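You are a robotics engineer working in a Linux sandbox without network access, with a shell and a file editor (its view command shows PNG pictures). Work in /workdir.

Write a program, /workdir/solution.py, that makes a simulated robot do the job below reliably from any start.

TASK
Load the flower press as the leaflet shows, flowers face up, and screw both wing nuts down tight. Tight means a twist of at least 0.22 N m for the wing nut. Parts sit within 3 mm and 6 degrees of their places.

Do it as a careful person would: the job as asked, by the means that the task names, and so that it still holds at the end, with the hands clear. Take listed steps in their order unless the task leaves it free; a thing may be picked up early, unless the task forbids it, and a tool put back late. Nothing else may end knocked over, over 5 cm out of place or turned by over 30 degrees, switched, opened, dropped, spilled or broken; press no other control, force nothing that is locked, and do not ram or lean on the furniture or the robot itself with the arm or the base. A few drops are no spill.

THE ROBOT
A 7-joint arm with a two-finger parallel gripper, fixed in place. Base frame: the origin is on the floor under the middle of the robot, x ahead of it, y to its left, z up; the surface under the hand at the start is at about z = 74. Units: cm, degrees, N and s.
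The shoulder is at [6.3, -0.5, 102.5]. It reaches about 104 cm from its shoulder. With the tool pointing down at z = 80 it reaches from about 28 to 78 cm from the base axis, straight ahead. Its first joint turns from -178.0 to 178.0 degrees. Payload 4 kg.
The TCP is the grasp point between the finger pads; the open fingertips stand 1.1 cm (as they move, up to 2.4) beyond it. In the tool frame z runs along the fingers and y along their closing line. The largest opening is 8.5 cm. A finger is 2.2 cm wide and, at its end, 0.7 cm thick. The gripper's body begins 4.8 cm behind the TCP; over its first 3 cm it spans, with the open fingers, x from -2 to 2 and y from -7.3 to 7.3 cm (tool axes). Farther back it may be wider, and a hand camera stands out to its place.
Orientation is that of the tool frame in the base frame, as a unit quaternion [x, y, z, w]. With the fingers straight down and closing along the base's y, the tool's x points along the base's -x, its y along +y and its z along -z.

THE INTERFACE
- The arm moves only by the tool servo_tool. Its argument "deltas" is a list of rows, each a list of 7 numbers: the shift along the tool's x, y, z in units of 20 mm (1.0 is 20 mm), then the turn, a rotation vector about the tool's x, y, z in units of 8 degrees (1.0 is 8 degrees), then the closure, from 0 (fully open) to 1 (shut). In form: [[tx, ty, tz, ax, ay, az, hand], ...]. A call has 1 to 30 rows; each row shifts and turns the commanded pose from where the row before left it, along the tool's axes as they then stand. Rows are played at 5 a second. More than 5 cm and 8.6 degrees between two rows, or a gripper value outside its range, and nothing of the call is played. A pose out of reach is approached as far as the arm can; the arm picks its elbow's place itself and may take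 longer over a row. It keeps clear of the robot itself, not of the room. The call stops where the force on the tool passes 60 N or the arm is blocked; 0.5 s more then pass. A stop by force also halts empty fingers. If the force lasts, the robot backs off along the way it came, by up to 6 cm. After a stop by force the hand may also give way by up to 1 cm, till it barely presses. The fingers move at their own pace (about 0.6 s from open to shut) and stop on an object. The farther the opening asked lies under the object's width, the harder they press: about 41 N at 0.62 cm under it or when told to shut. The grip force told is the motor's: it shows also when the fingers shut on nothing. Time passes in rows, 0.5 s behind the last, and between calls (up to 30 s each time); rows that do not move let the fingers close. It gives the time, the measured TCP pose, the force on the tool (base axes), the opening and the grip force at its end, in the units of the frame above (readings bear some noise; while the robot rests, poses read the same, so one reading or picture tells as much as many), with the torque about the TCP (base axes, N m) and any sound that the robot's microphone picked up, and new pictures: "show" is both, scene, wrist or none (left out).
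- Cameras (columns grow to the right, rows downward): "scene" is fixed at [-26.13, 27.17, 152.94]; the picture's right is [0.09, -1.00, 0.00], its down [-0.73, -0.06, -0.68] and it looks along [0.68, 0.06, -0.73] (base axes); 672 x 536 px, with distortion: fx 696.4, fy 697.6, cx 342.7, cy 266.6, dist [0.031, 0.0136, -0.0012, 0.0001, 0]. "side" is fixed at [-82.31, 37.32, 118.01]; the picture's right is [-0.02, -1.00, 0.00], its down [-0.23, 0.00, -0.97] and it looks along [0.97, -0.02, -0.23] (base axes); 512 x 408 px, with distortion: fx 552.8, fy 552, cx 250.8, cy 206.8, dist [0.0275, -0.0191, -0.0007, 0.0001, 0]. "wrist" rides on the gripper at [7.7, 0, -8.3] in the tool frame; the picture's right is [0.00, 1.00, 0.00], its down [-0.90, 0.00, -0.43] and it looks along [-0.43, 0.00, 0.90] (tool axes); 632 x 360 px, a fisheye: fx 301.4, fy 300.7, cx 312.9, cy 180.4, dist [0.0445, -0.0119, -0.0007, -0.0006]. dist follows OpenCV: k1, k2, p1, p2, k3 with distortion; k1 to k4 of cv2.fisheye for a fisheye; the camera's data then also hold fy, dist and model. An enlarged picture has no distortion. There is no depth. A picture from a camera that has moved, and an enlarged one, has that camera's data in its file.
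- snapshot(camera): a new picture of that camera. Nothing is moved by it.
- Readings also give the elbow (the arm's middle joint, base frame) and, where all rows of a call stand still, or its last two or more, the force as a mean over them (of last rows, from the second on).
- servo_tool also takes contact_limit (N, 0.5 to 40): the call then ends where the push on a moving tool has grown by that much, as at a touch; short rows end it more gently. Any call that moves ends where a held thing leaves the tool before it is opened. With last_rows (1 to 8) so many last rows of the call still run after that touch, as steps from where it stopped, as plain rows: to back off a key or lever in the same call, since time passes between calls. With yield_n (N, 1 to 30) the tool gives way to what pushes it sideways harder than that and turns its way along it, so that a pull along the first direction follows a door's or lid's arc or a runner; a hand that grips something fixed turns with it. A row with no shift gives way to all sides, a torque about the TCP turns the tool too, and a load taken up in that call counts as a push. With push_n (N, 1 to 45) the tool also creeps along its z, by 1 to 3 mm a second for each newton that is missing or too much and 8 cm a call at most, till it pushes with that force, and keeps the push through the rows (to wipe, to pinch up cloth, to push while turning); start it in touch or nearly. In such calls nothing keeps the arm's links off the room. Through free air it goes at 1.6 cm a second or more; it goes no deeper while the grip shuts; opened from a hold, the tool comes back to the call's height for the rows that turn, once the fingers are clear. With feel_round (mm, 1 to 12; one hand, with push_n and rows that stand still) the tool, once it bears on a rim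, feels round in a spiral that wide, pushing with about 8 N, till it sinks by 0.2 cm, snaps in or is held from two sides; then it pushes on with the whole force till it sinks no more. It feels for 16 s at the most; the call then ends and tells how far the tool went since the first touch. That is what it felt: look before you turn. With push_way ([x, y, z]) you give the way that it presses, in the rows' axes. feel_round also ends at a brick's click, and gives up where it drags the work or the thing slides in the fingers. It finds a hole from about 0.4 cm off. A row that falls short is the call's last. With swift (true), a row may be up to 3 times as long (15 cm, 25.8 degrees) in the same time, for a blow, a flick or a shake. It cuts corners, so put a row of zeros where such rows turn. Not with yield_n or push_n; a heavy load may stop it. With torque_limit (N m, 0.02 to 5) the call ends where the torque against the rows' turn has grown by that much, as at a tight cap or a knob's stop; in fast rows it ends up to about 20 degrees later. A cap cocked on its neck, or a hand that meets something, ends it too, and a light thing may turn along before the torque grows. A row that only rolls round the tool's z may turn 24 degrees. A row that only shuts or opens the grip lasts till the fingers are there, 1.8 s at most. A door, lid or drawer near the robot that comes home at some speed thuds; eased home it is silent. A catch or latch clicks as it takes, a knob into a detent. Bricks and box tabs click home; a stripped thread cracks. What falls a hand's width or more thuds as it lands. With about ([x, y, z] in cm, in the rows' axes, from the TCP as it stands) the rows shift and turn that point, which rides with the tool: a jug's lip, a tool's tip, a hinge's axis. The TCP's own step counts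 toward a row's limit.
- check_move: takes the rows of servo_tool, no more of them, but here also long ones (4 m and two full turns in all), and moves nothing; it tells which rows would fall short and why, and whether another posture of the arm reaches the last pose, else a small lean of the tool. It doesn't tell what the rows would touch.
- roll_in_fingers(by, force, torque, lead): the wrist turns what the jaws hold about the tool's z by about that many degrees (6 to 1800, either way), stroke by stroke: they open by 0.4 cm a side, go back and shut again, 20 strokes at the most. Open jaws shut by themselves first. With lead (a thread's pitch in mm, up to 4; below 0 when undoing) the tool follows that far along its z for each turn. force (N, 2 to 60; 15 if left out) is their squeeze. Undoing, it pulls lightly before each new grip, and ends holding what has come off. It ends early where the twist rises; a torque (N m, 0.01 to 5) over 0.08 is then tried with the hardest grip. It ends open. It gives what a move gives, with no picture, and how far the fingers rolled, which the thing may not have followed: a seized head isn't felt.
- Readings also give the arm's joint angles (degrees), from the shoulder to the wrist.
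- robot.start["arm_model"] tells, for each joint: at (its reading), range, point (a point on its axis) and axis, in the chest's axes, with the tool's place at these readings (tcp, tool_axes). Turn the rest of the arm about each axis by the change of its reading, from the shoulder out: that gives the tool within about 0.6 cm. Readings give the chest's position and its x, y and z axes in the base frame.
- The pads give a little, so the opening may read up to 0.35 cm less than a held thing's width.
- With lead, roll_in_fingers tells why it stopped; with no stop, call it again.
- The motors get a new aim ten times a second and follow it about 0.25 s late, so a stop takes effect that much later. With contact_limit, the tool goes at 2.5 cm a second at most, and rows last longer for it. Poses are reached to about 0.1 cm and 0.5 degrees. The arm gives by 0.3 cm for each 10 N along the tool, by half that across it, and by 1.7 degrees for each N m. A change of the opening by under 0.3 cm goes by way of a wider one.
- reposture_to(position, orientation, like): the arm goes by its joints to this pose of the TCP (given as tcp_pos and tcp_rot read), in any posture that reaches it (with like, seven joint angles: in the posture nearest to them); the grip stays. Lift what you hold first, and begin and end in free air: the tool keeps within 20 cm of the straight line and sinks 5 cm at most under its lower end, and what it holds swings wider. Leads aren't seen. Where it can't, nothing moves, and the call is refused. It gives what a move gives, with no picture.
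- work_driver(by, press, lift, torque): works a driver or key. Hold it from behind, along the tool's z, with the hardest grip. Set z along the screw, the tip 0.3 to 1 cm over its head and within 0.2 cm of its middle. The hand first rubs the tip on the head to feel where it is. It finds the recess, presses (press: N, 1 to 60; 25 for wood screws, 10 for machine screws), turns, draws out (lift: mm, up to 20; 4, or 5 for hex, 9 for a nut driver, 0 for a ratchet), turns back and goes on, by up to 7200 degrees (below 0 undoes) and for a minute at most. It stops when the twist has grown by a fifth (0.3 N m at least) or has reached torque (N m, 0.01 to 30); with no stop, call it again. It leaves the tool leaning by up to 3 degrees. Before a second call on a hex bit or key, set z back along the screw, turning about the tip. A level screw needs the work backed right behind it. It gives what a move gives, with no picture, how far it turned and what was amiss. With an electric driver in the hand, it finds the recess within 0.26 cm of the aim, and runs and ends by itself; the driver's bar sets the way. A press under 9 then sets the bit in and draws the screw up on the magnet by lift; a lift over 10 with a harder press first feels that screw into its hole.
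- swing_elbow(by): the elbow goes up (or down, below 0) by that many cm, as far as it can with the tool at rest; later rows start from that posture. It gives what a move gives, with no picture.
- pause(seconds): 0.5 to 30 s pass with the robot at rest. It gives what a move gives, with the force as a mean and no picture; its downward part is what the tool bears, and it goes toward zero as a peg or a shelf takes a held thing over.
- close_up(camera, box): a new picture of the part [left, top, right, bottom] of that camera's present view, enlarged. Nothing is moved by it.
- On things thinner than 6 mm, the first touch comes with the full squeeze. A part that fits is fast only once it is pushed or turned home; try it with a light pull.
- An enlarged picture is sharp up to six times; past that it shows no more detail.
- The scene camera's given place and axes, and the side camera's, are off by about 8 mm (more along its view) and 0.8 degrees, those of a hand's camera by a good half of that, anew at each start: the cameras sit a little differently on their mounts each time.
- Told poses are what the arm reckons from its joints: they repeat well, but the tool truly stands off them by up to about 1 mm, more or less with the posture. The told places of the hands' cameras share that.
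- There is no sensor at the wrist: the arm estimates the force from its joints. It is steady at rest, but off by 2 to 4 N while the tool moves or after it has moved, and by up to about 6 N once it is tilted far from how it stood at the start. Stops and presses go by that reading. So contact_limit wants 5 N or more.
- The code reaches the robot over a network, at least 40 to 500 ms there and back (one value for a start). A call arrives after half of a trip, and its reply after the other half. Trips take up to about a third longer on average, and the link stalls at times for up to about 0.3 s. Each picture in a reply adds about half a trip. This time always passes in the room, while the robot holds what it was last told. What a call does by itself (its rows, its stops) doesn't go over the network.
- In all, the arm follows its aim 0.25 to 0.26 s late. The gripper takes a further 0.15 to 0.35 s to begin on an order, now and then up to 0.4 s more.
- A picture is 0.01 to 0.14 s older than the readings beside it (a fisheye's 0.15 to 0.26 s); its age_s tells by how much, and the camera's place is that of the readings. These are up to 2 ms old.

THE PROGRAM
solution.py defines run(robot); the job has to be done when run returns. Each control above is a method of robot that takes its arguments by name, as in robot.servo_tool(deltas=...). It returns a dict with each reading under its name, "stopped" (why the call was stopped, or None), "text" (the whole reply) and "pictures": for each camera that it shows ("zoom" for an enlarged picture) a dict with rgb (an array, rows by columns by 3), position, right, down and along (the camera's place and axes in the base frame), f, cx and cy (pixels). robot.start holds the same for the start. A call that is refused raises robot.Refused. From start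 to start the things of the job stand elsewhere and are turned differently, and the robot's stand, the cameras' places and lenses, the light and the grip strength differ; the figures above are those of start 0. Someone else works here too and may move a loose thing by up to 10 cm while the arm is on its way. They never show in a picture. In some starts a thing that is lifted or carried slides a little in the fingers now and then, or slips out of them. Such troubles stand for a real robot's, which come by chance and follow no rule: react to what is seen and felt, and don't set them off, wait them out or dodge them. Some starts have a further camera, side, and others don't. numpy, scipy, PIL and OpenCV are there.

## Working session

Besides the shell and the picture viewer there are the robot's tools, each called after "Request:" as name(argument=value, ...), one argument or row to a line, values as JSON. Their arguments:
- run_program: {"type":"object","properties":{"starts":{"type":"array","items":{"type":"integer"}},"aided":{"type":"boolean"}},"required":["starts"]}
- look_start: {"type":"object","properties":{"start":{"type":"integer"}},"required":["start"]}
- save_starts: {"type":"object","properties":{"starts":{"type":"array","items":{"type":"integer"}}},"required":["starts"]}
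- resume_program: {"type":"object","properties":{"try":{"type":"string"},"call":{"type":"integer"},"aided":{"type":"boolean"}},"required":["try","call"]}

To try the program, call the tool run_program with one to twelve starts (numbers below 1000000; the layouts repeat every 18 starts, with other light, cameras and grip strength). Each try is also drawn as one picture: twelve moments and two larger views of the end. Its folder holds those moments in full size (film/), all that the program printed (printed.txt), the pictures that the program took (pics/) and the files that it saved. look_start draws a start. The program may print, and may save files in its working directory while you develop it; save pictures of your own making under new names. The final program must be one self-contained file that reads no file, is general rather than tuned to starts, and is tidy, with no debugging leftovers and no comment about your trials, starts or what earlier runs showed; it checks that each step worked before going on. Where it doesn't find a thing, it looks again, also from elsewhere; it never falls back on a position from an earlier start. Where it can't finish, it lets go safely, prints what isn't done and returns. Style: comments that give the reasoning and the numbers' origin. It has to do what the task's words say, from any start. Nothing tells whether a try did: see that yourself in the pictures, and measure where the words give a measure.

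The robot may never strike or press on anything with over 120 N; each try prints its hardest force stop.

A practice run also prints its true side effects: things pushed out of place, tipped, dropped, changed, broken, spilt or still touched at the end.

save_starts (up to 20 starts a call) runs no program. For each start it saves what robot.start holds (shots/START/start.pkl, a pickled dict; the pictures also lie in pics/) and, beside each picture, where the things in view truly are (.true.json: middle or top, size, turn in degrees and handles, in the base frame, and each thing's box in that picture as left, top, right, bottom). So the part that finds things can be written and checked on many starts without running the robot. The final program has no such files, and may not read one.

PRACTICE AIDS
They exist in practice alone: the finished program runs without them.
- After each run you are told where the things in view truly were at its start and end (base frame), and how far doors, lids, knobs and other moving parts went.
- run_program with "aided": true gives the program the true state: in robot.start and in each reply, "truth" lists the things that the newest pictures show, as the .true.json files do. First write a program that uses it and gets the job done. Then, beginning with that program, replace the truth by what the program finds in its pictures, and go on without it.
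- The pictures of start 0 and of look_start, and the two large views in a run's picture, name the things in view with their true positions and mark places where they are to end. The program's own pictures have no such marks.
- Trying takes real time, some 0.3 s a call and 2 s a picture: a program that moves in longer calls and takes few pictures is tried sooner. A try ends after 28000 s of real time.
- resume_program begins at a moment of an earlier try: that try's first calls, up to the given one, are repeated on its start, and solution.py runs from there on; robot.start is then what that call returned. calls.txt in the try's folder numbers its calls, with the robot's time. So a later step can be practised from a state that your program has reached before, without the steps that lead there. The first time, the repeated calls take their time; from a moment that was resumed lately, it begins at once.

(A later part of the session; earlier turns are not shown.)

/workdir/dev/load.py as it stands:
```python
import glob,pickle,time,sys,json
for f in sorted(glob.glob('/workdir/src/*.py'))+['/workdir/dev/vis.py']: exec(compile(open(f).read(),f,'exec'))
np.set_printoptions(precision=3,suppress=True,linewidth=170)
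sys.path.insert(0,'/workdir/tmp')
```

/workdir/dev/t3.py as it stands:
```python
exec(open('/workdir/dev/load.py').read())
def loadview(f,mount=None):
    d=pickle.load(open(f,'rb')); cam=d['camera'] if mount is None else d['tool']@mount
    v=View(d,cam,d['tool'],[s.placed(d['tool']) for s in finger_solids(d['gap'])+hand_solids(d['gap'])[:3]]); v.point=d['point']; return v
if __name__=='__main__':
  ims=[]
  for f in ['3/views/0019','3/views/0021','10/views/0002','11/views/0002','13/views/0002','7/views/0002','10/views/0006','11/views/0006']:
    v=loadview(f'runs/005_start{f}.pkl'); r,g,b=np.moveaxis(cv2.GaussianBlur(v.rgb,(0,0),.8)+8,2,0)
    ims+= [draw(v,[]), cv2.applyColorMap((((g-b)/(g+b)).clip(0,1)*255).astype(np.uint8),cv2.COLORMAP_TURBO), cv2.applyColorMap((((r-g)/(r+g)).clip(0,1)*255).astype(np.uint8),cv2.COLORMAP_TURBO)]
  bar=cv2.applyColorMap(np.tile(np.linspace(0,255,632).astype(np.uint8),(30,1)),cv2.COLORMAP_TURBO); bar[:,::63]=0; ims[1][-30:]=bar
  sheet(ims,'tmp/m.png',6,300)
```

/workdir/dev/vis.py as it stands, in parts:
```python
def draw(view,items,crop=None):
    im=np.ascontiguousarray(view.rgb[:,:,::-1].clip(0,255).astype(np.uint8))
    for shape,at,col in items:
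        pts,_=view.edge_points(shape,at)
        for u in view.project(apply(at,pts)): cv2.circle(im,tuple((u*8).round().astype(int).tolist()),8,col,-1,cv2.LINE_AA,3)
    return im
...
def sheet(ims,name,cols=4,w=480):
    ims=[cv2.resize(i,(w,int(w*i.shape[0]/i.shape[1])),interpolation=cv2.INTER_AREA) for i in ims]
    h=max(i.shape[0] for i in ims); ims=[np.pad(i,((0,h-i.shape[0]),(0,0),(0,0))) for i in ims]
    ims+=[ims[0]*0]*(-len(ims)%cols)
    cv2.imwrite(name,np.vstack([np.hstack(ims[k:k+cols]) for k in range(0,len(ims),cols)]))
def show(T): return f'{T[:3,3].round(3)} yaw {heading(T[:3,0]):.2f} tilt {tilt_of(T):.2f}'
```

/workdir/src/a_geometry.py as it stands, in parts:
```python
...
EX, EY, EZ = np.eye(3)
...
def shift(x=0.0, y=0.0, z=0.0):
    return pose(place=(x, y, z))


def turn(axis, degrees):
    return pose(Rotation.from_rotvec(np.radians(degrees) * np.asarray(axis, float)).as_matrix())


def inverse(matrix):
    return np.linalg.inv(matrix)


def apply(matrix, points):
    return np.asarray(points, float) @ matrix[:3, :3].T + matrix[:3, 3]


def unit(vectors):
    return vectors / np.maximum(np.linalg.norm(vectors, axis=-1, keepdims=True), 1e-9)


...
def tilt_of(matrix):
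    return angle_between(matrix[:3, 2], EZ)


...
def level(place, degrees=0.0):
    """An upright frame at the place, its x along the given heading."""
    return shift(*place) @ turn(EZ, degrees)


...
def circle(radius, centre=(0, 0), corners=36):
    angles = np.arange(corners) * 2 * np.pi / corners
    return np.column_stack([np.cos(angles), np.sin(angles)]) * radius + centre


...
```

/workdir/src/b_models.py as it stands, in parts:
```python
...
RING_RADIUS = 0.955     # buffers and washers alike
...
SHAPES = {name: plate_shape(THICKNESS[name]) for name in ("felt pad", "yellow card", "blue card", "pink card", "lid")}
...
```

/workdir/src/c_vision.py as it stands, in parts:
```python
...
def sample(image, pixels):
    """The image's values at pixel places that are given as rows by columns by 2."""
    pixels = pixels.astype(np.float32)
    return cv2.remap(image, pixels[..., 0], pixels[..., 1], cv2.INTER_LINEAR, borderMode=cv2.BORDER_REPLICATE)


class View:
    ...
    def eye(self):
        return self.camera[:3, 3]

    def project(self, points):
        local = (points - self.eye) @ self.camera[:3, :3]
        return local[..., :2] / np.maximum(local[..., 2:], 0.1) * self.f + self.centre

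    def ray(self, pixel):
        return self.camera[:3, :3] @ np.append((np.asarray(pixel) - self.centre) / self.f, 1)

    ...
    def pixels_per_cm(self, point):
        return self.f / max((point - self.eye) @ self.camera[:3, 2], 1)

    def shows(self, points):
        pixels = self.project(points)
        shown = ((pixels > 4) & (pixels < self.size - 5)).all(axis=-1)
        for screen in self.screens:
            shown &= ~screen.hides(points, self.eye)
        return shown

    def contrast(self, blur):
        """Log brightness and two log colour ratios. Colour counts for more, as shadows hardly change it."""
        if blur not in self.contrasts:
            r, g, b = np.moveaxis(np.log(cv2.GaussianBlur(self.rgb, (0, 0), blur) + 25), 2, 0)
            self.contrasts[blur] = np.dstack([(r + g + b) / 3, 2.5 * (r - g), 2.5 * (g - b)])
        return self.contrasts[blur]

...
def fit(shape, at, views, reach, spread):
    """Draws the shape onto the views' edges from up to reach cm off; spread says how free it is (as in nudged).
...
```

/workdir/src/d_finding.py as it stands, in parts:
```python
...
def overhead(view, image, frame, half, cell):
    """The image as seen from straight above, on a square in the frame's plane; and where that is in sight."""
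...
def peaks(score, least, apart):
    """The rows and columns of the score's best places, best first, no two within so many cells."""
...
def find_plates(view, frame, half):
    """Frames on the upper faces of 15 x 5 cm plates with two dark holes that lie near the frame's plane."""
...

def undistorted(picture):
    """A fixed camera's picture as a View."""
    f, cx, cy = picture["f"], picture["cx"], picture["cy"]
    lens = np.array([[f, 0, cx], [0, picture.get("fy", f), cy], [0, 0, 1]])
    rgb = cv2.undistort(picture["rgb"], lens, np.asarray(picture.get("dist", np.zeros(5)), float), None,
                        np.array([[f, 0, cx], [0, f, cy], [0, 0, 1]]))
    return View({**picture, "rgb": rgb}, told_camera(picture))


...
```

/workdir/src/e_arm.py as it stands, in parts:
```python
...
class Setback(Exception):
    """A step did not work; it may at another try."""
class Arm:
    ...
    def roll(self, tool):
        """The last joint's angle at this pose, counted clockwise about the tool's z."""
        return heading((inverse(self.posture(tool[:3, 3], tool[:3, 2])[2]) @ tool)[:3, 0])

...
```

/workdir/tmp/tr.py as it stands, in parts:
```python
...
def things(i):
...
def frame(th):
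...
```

View /workdir/tmp/m.png

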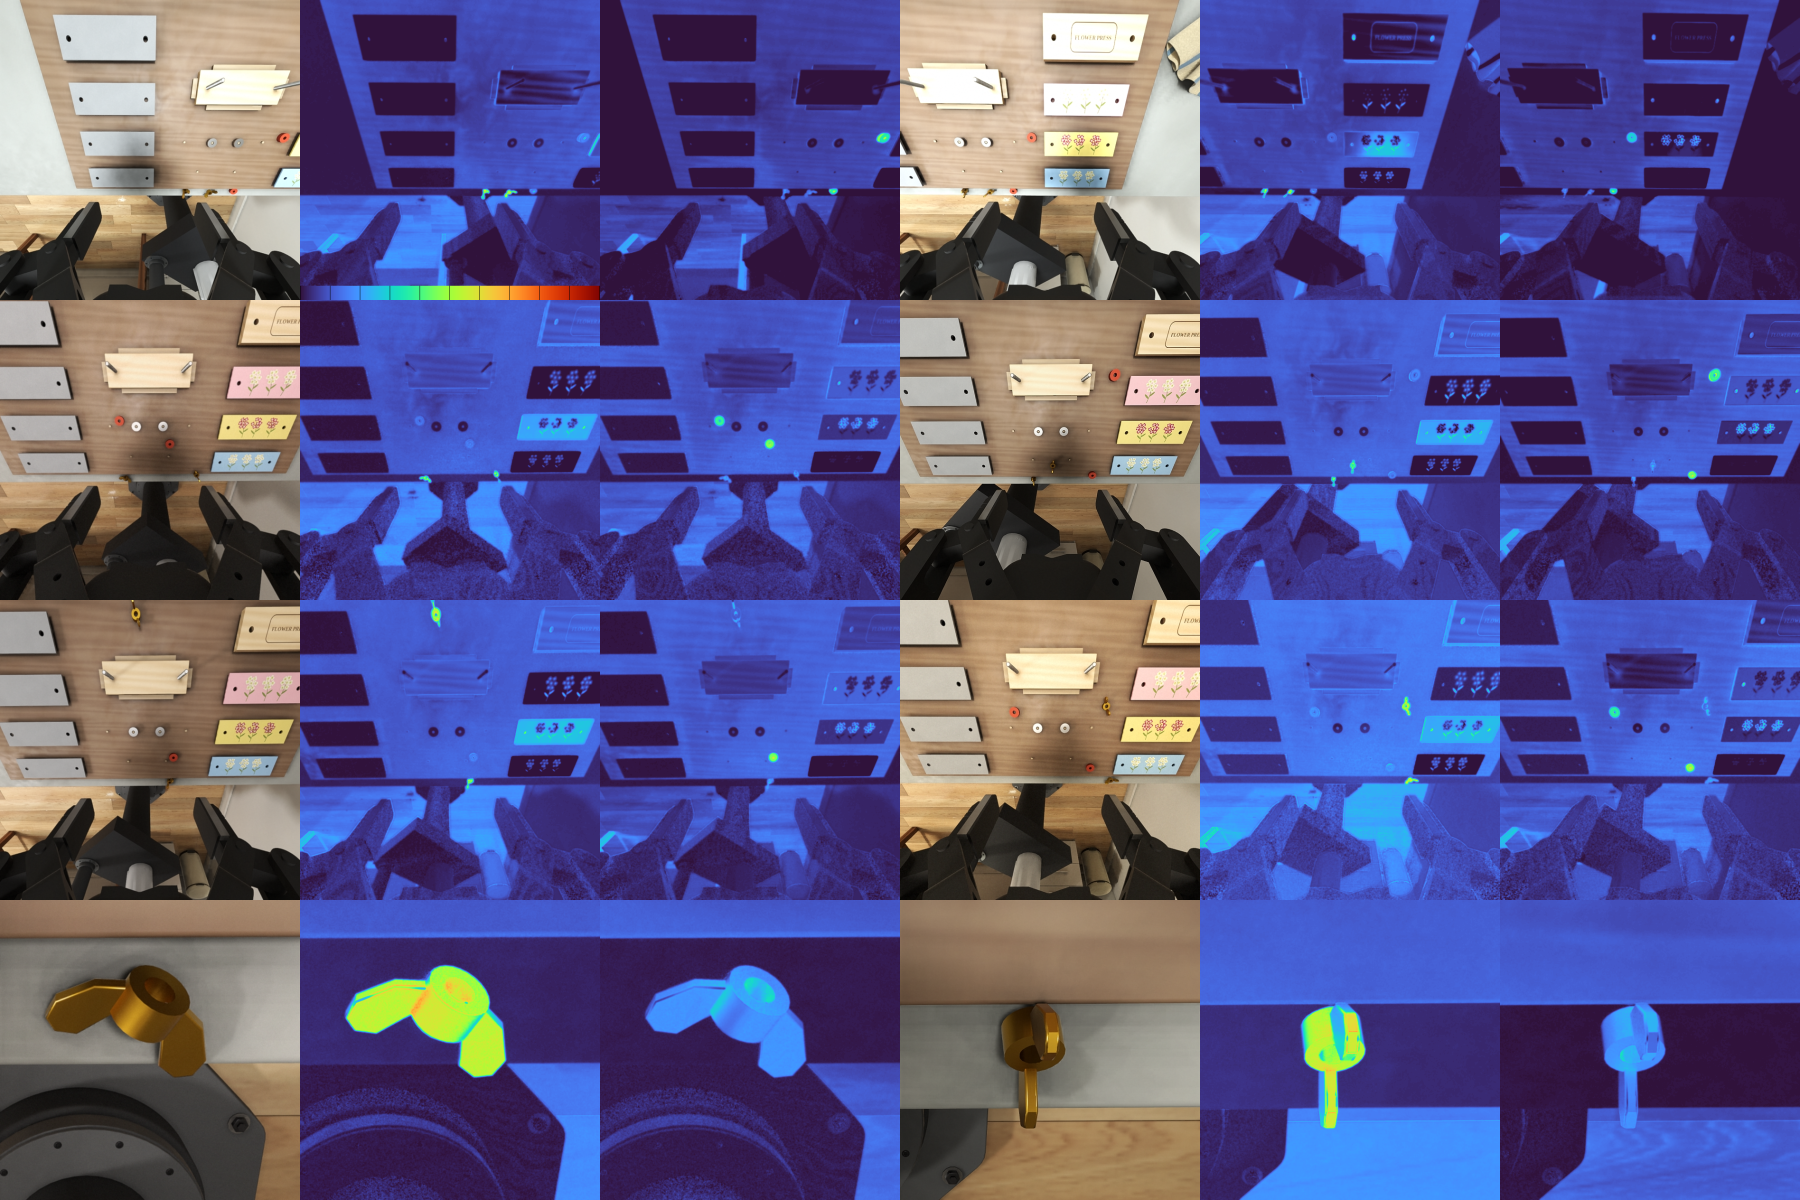

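```bash
cd /workdir; python3 - <<'E'
p='src/d_finding.py'; s=open(p).read()
a=s.index('def undistorted'); 
new='''def plate_colour(view, face):
    """Log red/green and log green/blue of the plain border of a plate's upper face."""
    border = [(x, y, 0) for x in np.arange(-7, 7.1, 0.5) for y in (-2.05, 2.05)]
    r, g, b = np.log(np.median(sample(view.rgb, view.project(apply(face, border))[None])[0], axis=0) + 5)
    return np.array([r - g, g - b])


def tint(view, name):
    """For each pixel, how brassy (for a nut) or how red (for a buffer) it is: 0.5 on the part, 0.1 on wood."""
    r, g, b = np.moveaxis(cv2.GaussianBlur(view.rgb, (0, 0), 0.8) + 8, 2, 0)
    return (g - b) / (g + b) if name == "wing nut" else (r - g) / (r + g)


def likeness(view, name, frame, half, cell):
    """For each cell of the overhead square, how much it looks like the middle of such a small part."""
    if name != "washer":
        image, shown = overhead(view, tint(view, name), frame, half, cell)
        return shown * (cv2.GaussianBlur(image, (0, 0), 0.25 / cell) - cv2.GaussianBlur(image, (0, 0), 1.5 / cell) / 2)
    # Steel takes any brightness, so a washer is known by an edge all round its rim and another round its hole.
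    image, shown = overhead(view, view.contrast(0.8), frame, half, cell)

    def edge_round(radius, width):
        steps = [np.roll(image, np.round(way * (radius + width) / cell).astype(int), axis=(0, 1))
                 - np.roll(image, np.round(way * (radius - width) / cell).astype(int), axis=(0, 1))
                 for way in circle(1, corners=12)]
        return np.tanh(np.linalg.norm(steps, axis=3) / 0.3).mean(axis=0)

    plain = 1 - edge_round(RING_RADIUS + 0.65, 0.2)
    return shown * edge_round(RING_RADIUS, 0.25) ** 2 * np.sqrt(edge_round(0.33, 0.3) * plain) * np.exp(
        -cv2.GaussianBlur(np.linalg.norm(image[..., 1:], axis=2), (0, 0), 0.4 / cell)) * 0.8


def find_small(views, name, frame, half):
    """The places where such a part seems to lie, the likeliest first."""
    cell = 0.125
    # Heights are not known yet, so a part's place differs by about 1 cm from view to view.
    scores = np.sort([cv2.dilate(likeness(view, name, frame, half, cell), np.ones((9, 9))) for view in views], axis=0)
    score = cv2.GaussianBlur(scores[-2:].mean(axis=0), (0, 0), 2)
    return [(apply(frame, (column * cell - half, row * cell - half, 0)), score[row, column])
            for row, column in peaks(score, 0.15, 17)]


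def meeting_point(views, pixels):
    """The point nearest to the lines of sight through these pixels."""
    across = [np.eye(3) - np.outer(*[unit(view.ray(pixel))] * 2) for view, pixel in zip(views, pixels)]
    return np.linalg.solve(sum(across), sum(part @ view.eye for part, view in zip(across, views)))


class Silhouette:
    """The brassy or red patch nearest to a point, to compare with what a shape would cover."""
    SIZE, PER_CM = 64, 13

    def __init__(self, view, name, point):
        self.view, self.scale = view, self.PER_CM / view.pixels_per_cm(point)
        image = tint(view, name)
        _, patches = cv2.connectedComponents(cv2.morphologyEx(
            (image > max(0.27, 0.6 * np.percentile(image, 99))).astype(np.uint8), cv2.MORPH_CLOSE, np.ones((5, 5))))
        outlines = cv2.findContours((patches > 0).astype(np.uint8), cv2.RETR_EXTERNAL, cv2.CHAIN_APPROX_NONE)[0]
        outlines = [line[:, 0] for line in outlines if 0.8 < cv2.contourArea(line) / view.pixels_per_cm(point) ** 2 < 7]
        if not outlines:
            raise Setback(f"no {name} where one seemed to be")
        outline = min(outlines, key=lambda line: np.linalg.norm(line.mean(axis=0) - view.project(point)))
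        self.mask, self.middle = self.centred([outline])

    def centred(self, outlines):
        """The area within the outlines as a small mask round its centroid, and that centroid."""
        middle = np.vstack(outlines).mean(axis=0)
        for _ in range(2):
            mask = np.zeros((self.SIZE,) * 2, np.uint8)
            for outline in outlines:
                cv2.fillPoly(mask, [(((outline - middle) * self.scale + self.SIZE / 2) * 16).astype(np.int32)], 1, shift=4)
            moments = cv2.moments(mask)
            middle = middle + (np.array([moments["m10"], moments["m01"]]) / moments["m00"] - self.SIZE / 2) / self.scale
        return mask, middle

    def compare(self, shape, at):
        """The overlap with the shape once their centroids meet, and where the shape's middle then shows."""
        mask, middle = self.centred([cv2.convexHull(self.view.project(apply(at, solid.corners)).astype(np.float32))[:, 0]
                                     for solid in shape.solids])
        overlap = np.count_nonzero(mask & self.mask) / np.count_nonzero(mask | self.mask)
        return overlap, self.view.project(apply(at, shape.middle)) + self.middle - middle


def poses_by_silhouette(views, name, point):
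    """A few poses of a nut or buffer, lying any way up, that would give its patches in two views."""
    shape = SHAPES[name]
    patches = [Silhouette(view, name, point) for view in views]
    middle = meeting_point(views, [patch.middle for patch in patches])

    def judged(attitude):
        overlaps, pixels = zip(*[patch.compare(shape, shift(*middle) @ attitude @ shift(*-shape.middle))
                                 for patch in patches])
        return np.mean(overlaps), pixels, attitude

    def best(attitudes):
        return sorted(map(judged, attitudes), key=lambda entry: -entry[0])

    nut = name == "wing nut"  # a ring looks the same turned about its axis or upside down
    spins = range(0, 180, 20) if nut else [0]
    ranked = best(turn(EZ, way) @ turn(EY, tilt) @ turn(EZ, spin) for tilt in range(0, 181 if nut else 91, 18)
                  for way in np.linspace(0, 360, int(20 * np.sin(np.radians(tilt))) + 1, endpoint=False)
                  for spin in spins)
    poses = []
    for entry in ranked[:5] + best(turn(EZ, spin) for spin in spins)[:1]:
        for step in (8, 8, 4, 4, 2):
            entry = best([entry[2]] + [entry[2] @ turn(axis, way) for axis in np.eye(3) for way in (-step, step)])[0]
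        poses.append((shift(*meeting_point(views, entry[1])) @ entry[2] @ shift(*-shape.middle), entry[0]))
    return poses


'''
s=s[:a]+new+s[a:]
s=s.replace('''        _, patches = cv2.connectedComponents(cv2.morphologyEx(
            (image > max(0.27, 0.6 * np.percentile(image, 99))).astype(np.uint8), cv2.MORPH_CLOSE, np.ones((5, 5))))
        outlines = cv2.findContours((patches > 0).astype(np.uint8), cv2.RETR_EXTERNAL, cv2.CHAIN_APPROX_NONE)[0]
''','''        mask = (image > max(0.27, 0.6 * np.percentile(image, 99))).astype(np.uint8)
        mask = cv2.morphologyEx(mask, cv2.MORPH_CLOSE, np.ones((5, 5)))
        outlines = cv2.findContours(mask, cv2.RETR_EXTERNAL, cv2.CHAIN_APPROX_NONE)[0]
''')
open(p,'w').write(s)
E
cat > dev/t4.py <<'E'
exec(open('/workdir/dev/t3.py').read().split("if __name__")[0])
import tr
ims=[]
for st,ks in [(3,(6,8)),(3,(10,12)),(3,(14,16)),(10,(6,8)),(11,(6,8)),(13,(6,8)),(7,(6,8))]:
    vs=[loadview(f'runs/005_start{st}/views/{k:04d}.pkl') for k in ks]; p=vs[0].point
    t=min(tr.things(st).values() if isinstance(tr.things(st),dict) else tr.things(st),key=lambda t:np.linalg.norm(np.array(t['centre'])-p))
    name='wing nut' if t['name']=='wing nut' else 'buffer'; sh=SHAPES[name]; t0=time.time()
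    P=poses_by_silhouette(vs,name,p); print(st,t['centre'],t['yaw'],t['tilt'],round(time.time()-t0,1)); R=[]
    for T,q in P:
        T2,sh_=fit(sh,T,vs,.2,[1,1,1,20,20,20*(name!='buffer')]); R.append((q+sh_,T2)); print('   ',f'{q:.2f} tilt {tilt_of(T):.0f} ->',apply(T2,sh.middle),show(T2)[-22:],f'{sh_:.2f}')
    T=max(R,key=lambda r:r[0])[1]; ims+=[draw(v,[(sh,T,(0,255,0))]) for v in vs]
sheet(ims,'tmp/m.png',5,360)
for st in (3,10,11,13,7):
    fs=sorted(glob.glob(f'runs/005_start{st}/views/*'));vs=[loadview(f) for f in [fs[0]]+fs[-2:]]
    o,a,R=tr.frame(tr.things(st)); B=level((*o,75.2),-45)
    faces=[(v,P) for v in vs for P in find_plates(v,B@shift(0,-6,1.1),36)]
    C=[(apply(inverse(B),P[:3,3]),plate_colour(v,P)) for v,P in faces]
    g=np.median([c for p,c in C if p[0]<-15],axis=0)
    print(st,'grey',g,[(p[:2].round().astype(int).tolist(),(c-g).round(2).tolist()) for p,c in C if p[0]>-15])
    for v in vs: v.rgb=v.rgb*np.exp([-g[0],0,g[1]]).astype(np.float32); v.contrasts={}
    for name in ('wing nut','buffer','washer'):
        t0=time.time(); F=find_small(vs,name,B@shift(0,0,.6),40)
        print('  ',name,[(apply(inverse(B),p)[:2].round(1).tolist(),round(float(q),2)) for p,q in F[:6]],round(time.time()-t0,1))
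E
python3 dev/t4.py
```

```text
3 [31.5, 25.8, 74.4] -36.0 0 0.1
    0.93 tilt 71 -> [31.268 26.013 75.09 ] ] yaw 11.35 tilt 71.78 0.16
    0.92 tilt 72 -> [31.269 26.024 75.057] ] yaw 48.93 tilt 67.75 0.21
    0.92 tilt 17 -> [31.346 26.053 75.065] 5] yaw 49.87 tilt 0.44 0.81
    0.92 tilt 30 -> [31.252 25.983 75.034] yaw -149.31 tilt 26.67 0.20
    0.91 tilt 26 -> [31.347 26.054 75.067] 67] yaw 8.62 tilt 0.22 0.83
    0.91 tilt 14 -> [31.344 26.052 75.062] 62] yaw 0.84 tilt 0.52 0.81
3 [26.7, 29.9, 74.9] -17.0 0 0.5
    0.84 tilt 4 -> [26.542 30.218 75.729] ] yaw 162.53 tilt 1.16 0.54
    0.84 tilt 5 -> [26.545 30.218 75.726] ] yaw 162.51 tilt 1.36 0.55
    0.83 tilt 4 -> [26.539 30.223 75.751] ] yaw -17.50 tilt 0.65 0.54
    0.84 tilt 7 -> [26.539 30.222 75.745] ] yaw 162.51 tilt 0.74 0.54
    0.84 tilt 5 -> [26.542 30.219 75.73 ] ] yaw 162.54 tilt 1.15 0.54
    0.84 tilt 4 -> [26.542 30.218 75.729] ] yaw 162.53 tilt 1.16 0.54
3 [22.1, 34.8, 75.1] 25.0 26 0.5
    0.91 tilt 28 -> [21.968 35.006 75.733] yaw -155.25 tilt 26.49 0.80
    0.91 tilt 29 -> [21.968 35.007 75.732] yaw -155.23 tilt 26.46 0.80
    0.91 tilt 27 -> [21.968 35.006 75.732] ] yaw 24.77 tilt 26.45 0.79
    0.90 tilt 26 -> [21.968 35.006 75.732] ] yaw 24.77 tilt 26.50 0.79
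    0.86 tilt 34 -> [21.969 35.007 75.734] yaw -155.25 tilt 26.53 0.79
    0.79 tilt 14 -> [21.968 35.007 75.733] ] yaw 24.76 tilt 26.49 0.79
10 [25.2, 38.0, 74.5] -67.0 117 0.5
    0.94 tilt 116 -> [25.545 38.707 74.634] yaw -66.98 tilt 116.95 0.77
    0.92 tilt 118 -> [25.544 38.707 74.633] yaw -66.99 tilt 116.94 0.77
    0.96 tilt 119 -> [25.544 38.707 74.633] yaw -66.99 tilt 116.94 0.77
    0.82 tilt 28 -> [25.574 38.77  74.696]  yaw -68.24 tilt 25.50 0.32
    0.84 tilt 29 -> [25.573 38.698 74.54 ]  yaw -61.63 tilt 31.13 0.33
    0.81 tilt 21 -> [25.585 38.753 74.762]  yaw 114.81 tilt 21.72 0.33
11 [30.4, 12.4, 75.1] 45.0 32 0.5
    0.80 tilt 30 -> [30.087 12.021 74.217] yaw -134.51 tilt 32.20 0.68
    0.82 tilt 31 -> [30.087 12.021 74.217] yaw -134.52 tilt 32.18 0.68
    0.81 tilt 30 -> [30.087 12.021 74.216] ] yaw 45.48 tilt 32.20 0.67
    0.72 tilt 106 -> [29.844 11.81  73.338]  yaw 65.65 tilt 104.78 0.34
    0.70 tilt 123 -> [29.9   11.936 73.37 ] aw -121.96 tilt 119.17 0.32
    0.77 tilt 22 -> [30.118 12.048 74.192] ] yaw 45.39 tilt 32.16 0.73
13 [41.3, 22.5, 75.1] 22.0 15 0.5
    0.92 tilt 19 -> [40.842 22.741 75.583] yaw -157.31 tilt 14.24 0.76
    0.92 tilt 16 -> [40.842 22.741 75.583] ] yaw 22.69 tilt 14.23 0.75
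    0.91 tilt 16 -> [40.842 22.741 75.582] ] yaw 22.68 tilt 14.23 0.76
    0.90 tilt 18 -> [40.842 22.741 75.582] yaw -157.31 tilt 14.27 0.76
    0.89 tilt 22 -> [40.843 22.741 75.583] ] yaw 22.70 tilt 14.24 0.76
    0.91 tilt 16 -> [40.842 22.741 75.582] ] yaw 22.68 tilt 14.23 0.76
7 [48.1, 8.5, 74.9] 149.0 0 0.5
    0.82 tilt 11 -> [48.346  8.683 75.596] ] yaw 148.71 tilt 0.56 0.89
    0.85 tilt 2 -> [48.346  8.684 75.596] ] yaw 148.72 tilt 0.57 0.89
    0.84 tilt 2 -> [48.346  8.684 75.596] ] yaw -31.29 tilt 0.56 0.90
    0.82 tilt 7 -> [48.346  8.684 75.596] ] yaw 148.72 tilt 0.55 0.89
    0.83 tilt 8 -> [48.346  8.684 75.596] ] yaw 148.71 tilt 0.56 0.89
    0.85 tilt 2 -> [48.346  8.684 75.596] ] yaw 148.72 tilt 0.57 0.89
3 grey [-0.031  0.   ] [([23, -18], [-0.11999999731779099, -0.019999999552965164]), ([23, -10], [0.029999999329447746, 0.2199999988079071]), ([0, 0], [0.029999999329447746, 0.029999999329447746]), ([11, -38], [0.25, 0.38999998569488525]), ([17, -15], [-0.09000000357627869, 0.15000000596046448]), ([15, -2], [0.18000000715255737, 0.18000000715255737]), ([-1, -25], [0.009999999776482582, 0.30000001192092896]), ([28, -13], [-0.10999999940395355, 0.2199999988079071]), ([0, -21], [0.1899999976158142, 0.23000000417232513]), ([17, -7], [0.03999999910593033, 0.18000000715255737]), ([1, -29], [0.07000000029802322, 0.07999999821186066]), ([31, -16], [0.05999999865889549, 0.20000000298023224]), ([6, -31], [0.23000000417232513, 0.3400000035762787]), ([-11, -17], [0.17000000178813934, 0.17000000178813934]), ([0, 0], [0.029999999329447746, 0.07000000029802322]), ([-1, -23], [0.17000000178813934, 0.3100000023841858]), ([14, -14], [0.18000000715255737, 0.2199999988079071]), ([-13, -23], [0.07999999821186066, 0.10999999940395355]), ([-10, -29], [0.09000000357627869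, 0.05000000074505806]), ([1, -16], [0.17000000178813934, 0.18000000715255737]), ([-8, -23], [0.15000000596046448, 0.27000001072883606]), ([8, -10], [0.1899999976158142, 0.20000000298023224]), ([22, -18], [-0.1899999976158142, -0.10999999940395355]), ([22, -2], [0.029999999329447746, -0.0]), ([22, -10], [0.029999999329447746, 0.38999998569488525]), ([23, 7], [0.029999999329447746, 0.0]), ([-1, 1], [0.029999999329447746, -0.0]), ([1, -23], [0.1599999964237213, 0.17000000178813934]), ([32, -1], [0.17000000178813934, 0.20999999344348907]), ([27, -15], [-0.029999999329447746, 0.10000000149011612]), ([18, -19], [-0.05000000074505806, -0.029999999329447746]), ([7, -24], [0.3100000023841858, 0.3400000035762787]), ([27, -7], [0.10000000149011612, 0.28999999165534973]), ([13, -20], [-0.0, 0.20000000298023224]), ([11, -29], [0.07000000029802322, 0.10999999940395355]), ([10, -33], [0.07999999821186066, 0.09000000357627869]), ([18, -7], [0.17000000178813934, 0.15000000596046448])]
   wing nut [([-0.3, -22.4], 0.41), ([-6.6, -22.0], 0.39), ([-1.6, -24.0], 0.28), ([-7.4, -24.0], 0.19), ([25.9, -11.0], 0.16), ([22.5, -11.0], 0.16)] 0.2
   buffer [([5.9, -22.1], 0.39), ([12.5, -8.6], 0.32), ([10.9, -7.2], 0.16)] 0.2
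   washer [([2.4, -9.5], 0.51), ([-3.1, -9.5], 0.47), ([-16.1, -16.3], 0.28), ([6.7, -23.8], 0.26), ([26.0, -9.1], 0.25), ([-16.1, -11.3], 0.25)] 1.1
10 grey [0.029 0.019] [([22, -17], [-0.18000000715255737, -0.10999999940395355]), ([22, -9], [0.05999999865889549, 0.44999998807907104]), ([16, -14], [0.05000000074505806, -0.009999999776482582]), ([0, 1], [0.07000000029802322, 0.15000000596046448]), ([-1, -22], [0.029999999329447746, 0.10999999940395355]), ([27, -12], [-0.09000000357627869, 0.23999999463558197]), ([17, -6], [0.14000000059604645, 0.2800000011920929]), ([26, -4], [0.1599999964237213, 0.3499999940395355]), ([-9, -21], [0.1899999976158142, 0.23999999463558197]), ([2, -38], [0.03999999910593033, 0.03999999910593033]), ([0, -27], [0.07000000029802322, 0.09000000357627869]), ([18, -22], [0.03999999910593033, 0.05999999865889549]), ([0, 1], [0.09000000357627869, 0.17000000178813934]), ([-10, -23], [0.05000000074505806, 0.20999999344348907]), ([12, -14], [0.2199999988079071, 0.20999999344348907]), ([4, -23], [0.10000000149011612, 0.09000000357627869]), ([-11, -27], [0.03999999910593033, 0.09000000357627869]), ([-3, -29], [0.07999999821186066, 0.10000000149011612]), ([-7, -14], [0.17000000178813934, 0.20000000298023224]), ([22, -17], [-0.23000000417232513, -0.1599999964237213]), ([22, -9], [0.09000000357627869, 0.5400000214576721]), ([22, -1], [0.1899999976158142, -0.029999999329447746]), ([22, 7], [0.07999999821186066, 0.17000000178813934]), ([-1, 1], [0.07999999821186066, 0.1599999964237213]), ([32, -21], [0.09000000357627869, 0.07999999821186066]), ([32, -1], [0.20999999344348907, 0.1899999976158142]), ([27, -14], [-0.029999999329447746, 0.1899999976158142]), ([27, -6], [0.28999999165534973, 0.20999999344348907]), ([6, -28], [0.07999999821186066, 0.17000000178813934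]), ([17, -14], [-0.03999999910593033, 0.11999999731779099]), ([-5, -14], [0.17000000178813934, 0.17000000178813934]), ([11, -10], [0.17000000178813934, 0.18000000715255737]), ([18, -19], [-0.05000000074505806, -0.07000000029802322]), ([8, -37], [0.05999999865889549, 0.05000000074505806]), ([1, -22], [0.09000000357627869, 0.25999999046325684])]
   wing nut [([-6.9, -21.5], 0.38), ([11.0, -20.3], 0.37), ([-5.0, -22.6], 0.22), ([12.1, -22.4], 0.2), ([25.2, -10.0], 0.19), ([28.4, -9.0], 0.18)] 0.2
   buffer [([4.2, -12.8], 0.37), ([-6.6, -7.6], 0.34), ([11.1, -20.1], 0.16)] 0.2
   washer [([2.4, -8.8], 0.57), ([-3.1, -8.8], 0.55), ([22.6, -16.4], 0.31), ([22.4, 0.0], 0.31), ([25.5, -16.3], 0.28), ([19.1, -1.3], 0.26)] 1.0
11 grey [0.004 0.032] [([22, -18], [-0.15000000596046448, -0.10000000149011612]), ([22, -10], [0.07000000029802322, 0.4399999976158142]), ([22, -2], [0.1899999976158142, -0.029999999329447746]), ([0, 0], [0.07000000029802322, 0.14000000059604645]), ([-11, -23], [0.05000000074505806, 0.05999999865889549]), ([17, -21], [0.1899999976158142, 0.27000001072883606]), ([14, -15], [0.20000000298023224, 0.23999999463558197]), ([4, -22], [0.17000000178813934, 0.3499999940395355]), ([18, 0], [0.1899999976158142, 0.20000000298023224]), ([-7, -39], [0.029999999329447746, 0.009999999776482582]), ([18, -15], [-0.1599999964237213, 0.25999999046325684]), ([-2, -29], [0.20999999344348907, 0.3499999940395355]), ([0, 0], [0.07000000029802322, 0.1599999964237213]), ([13, -15], [0.23000000417232513, 0.20999999344348907]), ([-10, -39], [0.019999999552965164, -0.009999999776482582]), ([2, -22], [0.23000000417232513, 0.20999999344348907]), ([-7, -32], [0.25999999046325684, 0.3799999952316284]), ([-2, -24], [0.23000000417232513, 0.27000001072883606]), ([-3, -38], [0.05999999865889549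, 0.07000000029802322]), ([-13, -21], [0.10000000149011612, 0.15000000596046448]), ([22, -18], [-0.23999999463558197, -0.12999999523162842]), ([22, -10], [0.09000000357627869, 0.5199999809265137]), ([22, -2], [0.18000000715255737, -0.019999999552965164]), ([23, 6], [0.09000000357627869, 0.1599999964237213]), ([0, 0], [0.05000000074505806, 0.12999999523162842]), ([5, -22], [0.07999999821186066, 0.17000000178813934]), ([32, -2], [0.20000000298023224, 0.20999999344348907]), ([-9, -23], [0.1599999964237213, 0.3100000023841858]), ([12, -20], [0.11999999731779099, 0.20000000298023224]), ([-1, -25], [0.14000000059604645, 0.1599999964237213]), ([17, -20], [0.009999999776482582, -0.019999999552965164]), ([27, -15], [-0.18000000715255737, 0.27000001072883606]), ([26, -7], [0.11999999731779099, 0.5799999833106995]), ([29, -21], [-0.10000000149011612, 0.15000000596046448]), ([14, -15], [0.17000000178813934, 0.1899999976158142]), ([8, -18], [0.20000000298023224, 0.20999999344348907])]
   wing nut [([0.5, -17.4], 0.38), ([-3.9, -21.7], 0.34), ([0.4, -19.5], 0.31), ([25.3, -11.2], 0.2), ([-3.7, -23.9], 0.2), ([22.1, -11.2], 0.19)] 0.2
   buffer [([10.3, -20.8], 0.42), ([11.6, 0.1], 0.3), ([8.6, -19.4], 0.2), ([25.5, -9.0], 0.18), ([22.6, -9.5], 0.18), ([11.9, -19.4], 0.18)] 0.2
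   washer [([3.0, -10.0], 0.57), ([-2.6, -10.0], 0.56), ([22.6, -17.2], 0.32), ([22.3, -1.4], 0.3), ([19.4, -17.2], 0.3), ([25.5, -17.2], 0.29)] 1.0
13 grey [0.012 0.01 ] [([22, -10], [0.07999999821186066, 0.5299999713897705]), ([22, -18], [-0.18000000715255737, -0.10999999940395355]), ([22, -2], [0.2199999988079071, -0.019999999552965164]), ([11, -20], [0.05999999865889549, 0.30000001192092896]), ([17, -15], [-0.03999999910593033, 0.25]), ([-5, -39], [0.10000000149011612, 0.07000000029802322]), ([17, -7], [0.2199999988079071, 0.2800000011920929]), ([27, -12], [-0.1599999964237213, 0.38999998569488525]), ([11, -12], [0.23000000417232513, 0.23000000417232513]), ([-12, -37], [0.1899999976158142, 0.3199999928474426]), ([26, -5], [0.20000000298023224, 0.36000001430511475]), ([-2, -28], [0.10999999940395355, 0.10999999940395355]), ([22, -14], [-0.14000000059604645, 0.41999998688697815]), ([-1, 0], [0.10000000149011612, 0.1899999976158142]), ([-2, -23], [0.17000000178813934, 0.3499999940395355]), ([-14, -38], [0.10999999940395355, 0.10999999940395355]), ([-10, -39], [0.11999999731779099, 0.09000000357627869]), ([11, -19], [0.07999999821186066, 0.14000000059604645]), ([0, 0], [0.05999999865889549, 0.2199999988079071]), ([-14, -30], [0.10999999940395355, 0.09000000357627869]), ([22, -18], [-0.2199999988079071, -0.11999999731779099]), ([22, -10], [0.09000000357627869, 0.5699999928474426]), ([22, -2], [0.23000000417232513, -0.019999999552965164]), ([22, 7], [0.10999999940395355, 0.2199999988079071]), ([-1, 0], [0.10000000149011612, 0.20999999344348907]), ([32, -2], [0.23000000417232513, 0.20999999344348907]), ([27, -7], [0.12999999523162842, 0.44999998807907104]), ([17, -15], [-0.03999999910593033, 0.20000000298023224]), ([27, -15], [-0.14000000059604645, 0.25]), ([11, -13], [0.20999999344348907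, 0.20000000298023224]), ([16, -7], [0.12999999523162842, 0.27000001072883606]), ([14, -2], [0.1899999976158142, 0.18000000715255737]), ([17, -19], [-0.10000000149011612, 0.009999999776482582]), ([31, 2], [0.25, 0.20999999344348907]), ([11, -20], [0.11999999731779099, 0.1899999976158142]), ([7, -30], [0.05999999865889549, 0.10999999940395355])]
   wing nut [([-2.1, 8.5], 0.43), ([5.1, -22.1], 0.38), ([4.4, -24.1], 0.3), ([-2.9, 10.5], 0.24), ([28.2, -10.0], 0.2), ([16.4, -10.0], 0.2)] 0.2
   buffer [([5.8, -15.8], 0.4), ([-1.9, 7.7], 0.17), ([4.1, -17.1], 0.16), ([4.1, -14.4], 0.16), ([-2.6, 9.7], 0.15)] 0.2
   washer [([-3.8, -9.9], 0.54), ([2.0, -9.9], 0.5), ([22.5, -17.4], 0.31), ([22.1, -0.9], 0.3), ([25.5, -17.2], 0.29), ([19.1, -17.4], 0.29)] 1.0
7 grey [0.066 0.106] [([23, -18], [-0.1899999976158142, -0.12999999523162842]), ([23, -9], [0.019999999552965164, 0.38999998569488525]), ([18, -6], [0.2199999988079071, 0.1899999976158142]), ([31, -15], [0.009999999776482582, 0.20000000298023224]), ([1, 1], [-0.009999999776482582, 0.10000000149011612]), ([28, -12], [-0.18000000715255737, 0.3100000023841858]), ([14, -14], [0.20999999344348907, 0.23000000417232513]), ([18, -12], [-0.12999999523162842, 0.1899999976158142]), ([-5, -30], [0.05999999865889549, 0.10000000149011612]), ([4, -21], [0.2199999988079071, 0.2199999988079071]), ([19, -23], [0.029999999329447746, 0.09000000357627869]), ([-11, -1], [0.14000000059604645, 0.18000000715255737]), ([-5, -36], [0.05999999865889549, 0.07000000029802322]), ([1, 1], [0.029999999329447746, 0.12999999523162842]), ([14, -15], [0.1899999976158142, 0.2199999988079071]), ([10, -11], [0.20000000298023224, 0.2199999988079071]), ([23, -18], [-0.23000000417232513, -0.14000000059604645]), ([23, -9], [0.05999999865889549, 0.5400000214576721]),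 ([23, -1], [0.12999999523162842, -0.05000000074505806]), ([23, 7], [0.03999999910593033, 0.12999999523162842]), ([-1, 1], [0.009999999776482582, 0.10999999940395355]), ([12, -20], [0.12999999523162842, 0.20999999344348907]), ([33, -22], [-0.10000000149011612, 0.05000000074505806]), ([28, -15], [-0.07999999821186066, 0.1899999976158142]), ([28, -7], [0.09000000357627869, 0.5199999809265137]), ([5, -30], [0.03999999910593033, 0.15000000596046448]), ([16, -18], [-0.019999999552965164, -0.05000000074505806]), ([-11, -11], [0.15000000596046448, 0.18000000715255737]), ([14, -1], [0.11999999731779099, 0.14000000059604645]), ([13, -14], [0.18000000715255737, 0.20000000298023224]), ([32, 1], [0.1899999976158142, 0.2199999988079071]), ([12, -40], [0.27000001072883606, 0.38999998569488525])]
   wing nut [([14.6, -22.1], 0.43), ([11.2, -4.4], 0.41), ([12.0, -6.4], 0.36), ([16.7, -22.0], 0.3), ([29.4, -9.5], 0.19), ([26.2, -10.6], 0.19)] 0.2
   buffer [([9.9, -18.8], 0.4), ([-7.9, -6.0], 0.32), ([8.2, -17.4], 0.23), ([-5.9, -6.8], 0.18), ([7.9, -19.5], 0.18), ([11.0, -4.0], 0.16)] 0.2
   washer [([-3.1, -9.2], 0.55), ([2.6, -9.3], 0.54), ([23.2, -0.2], 0.34), ([23.4, -17.0], 0.29), ([19.9, -17.0], 0.29), ([19.9, -1.5], 0.28)] 1.0
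```

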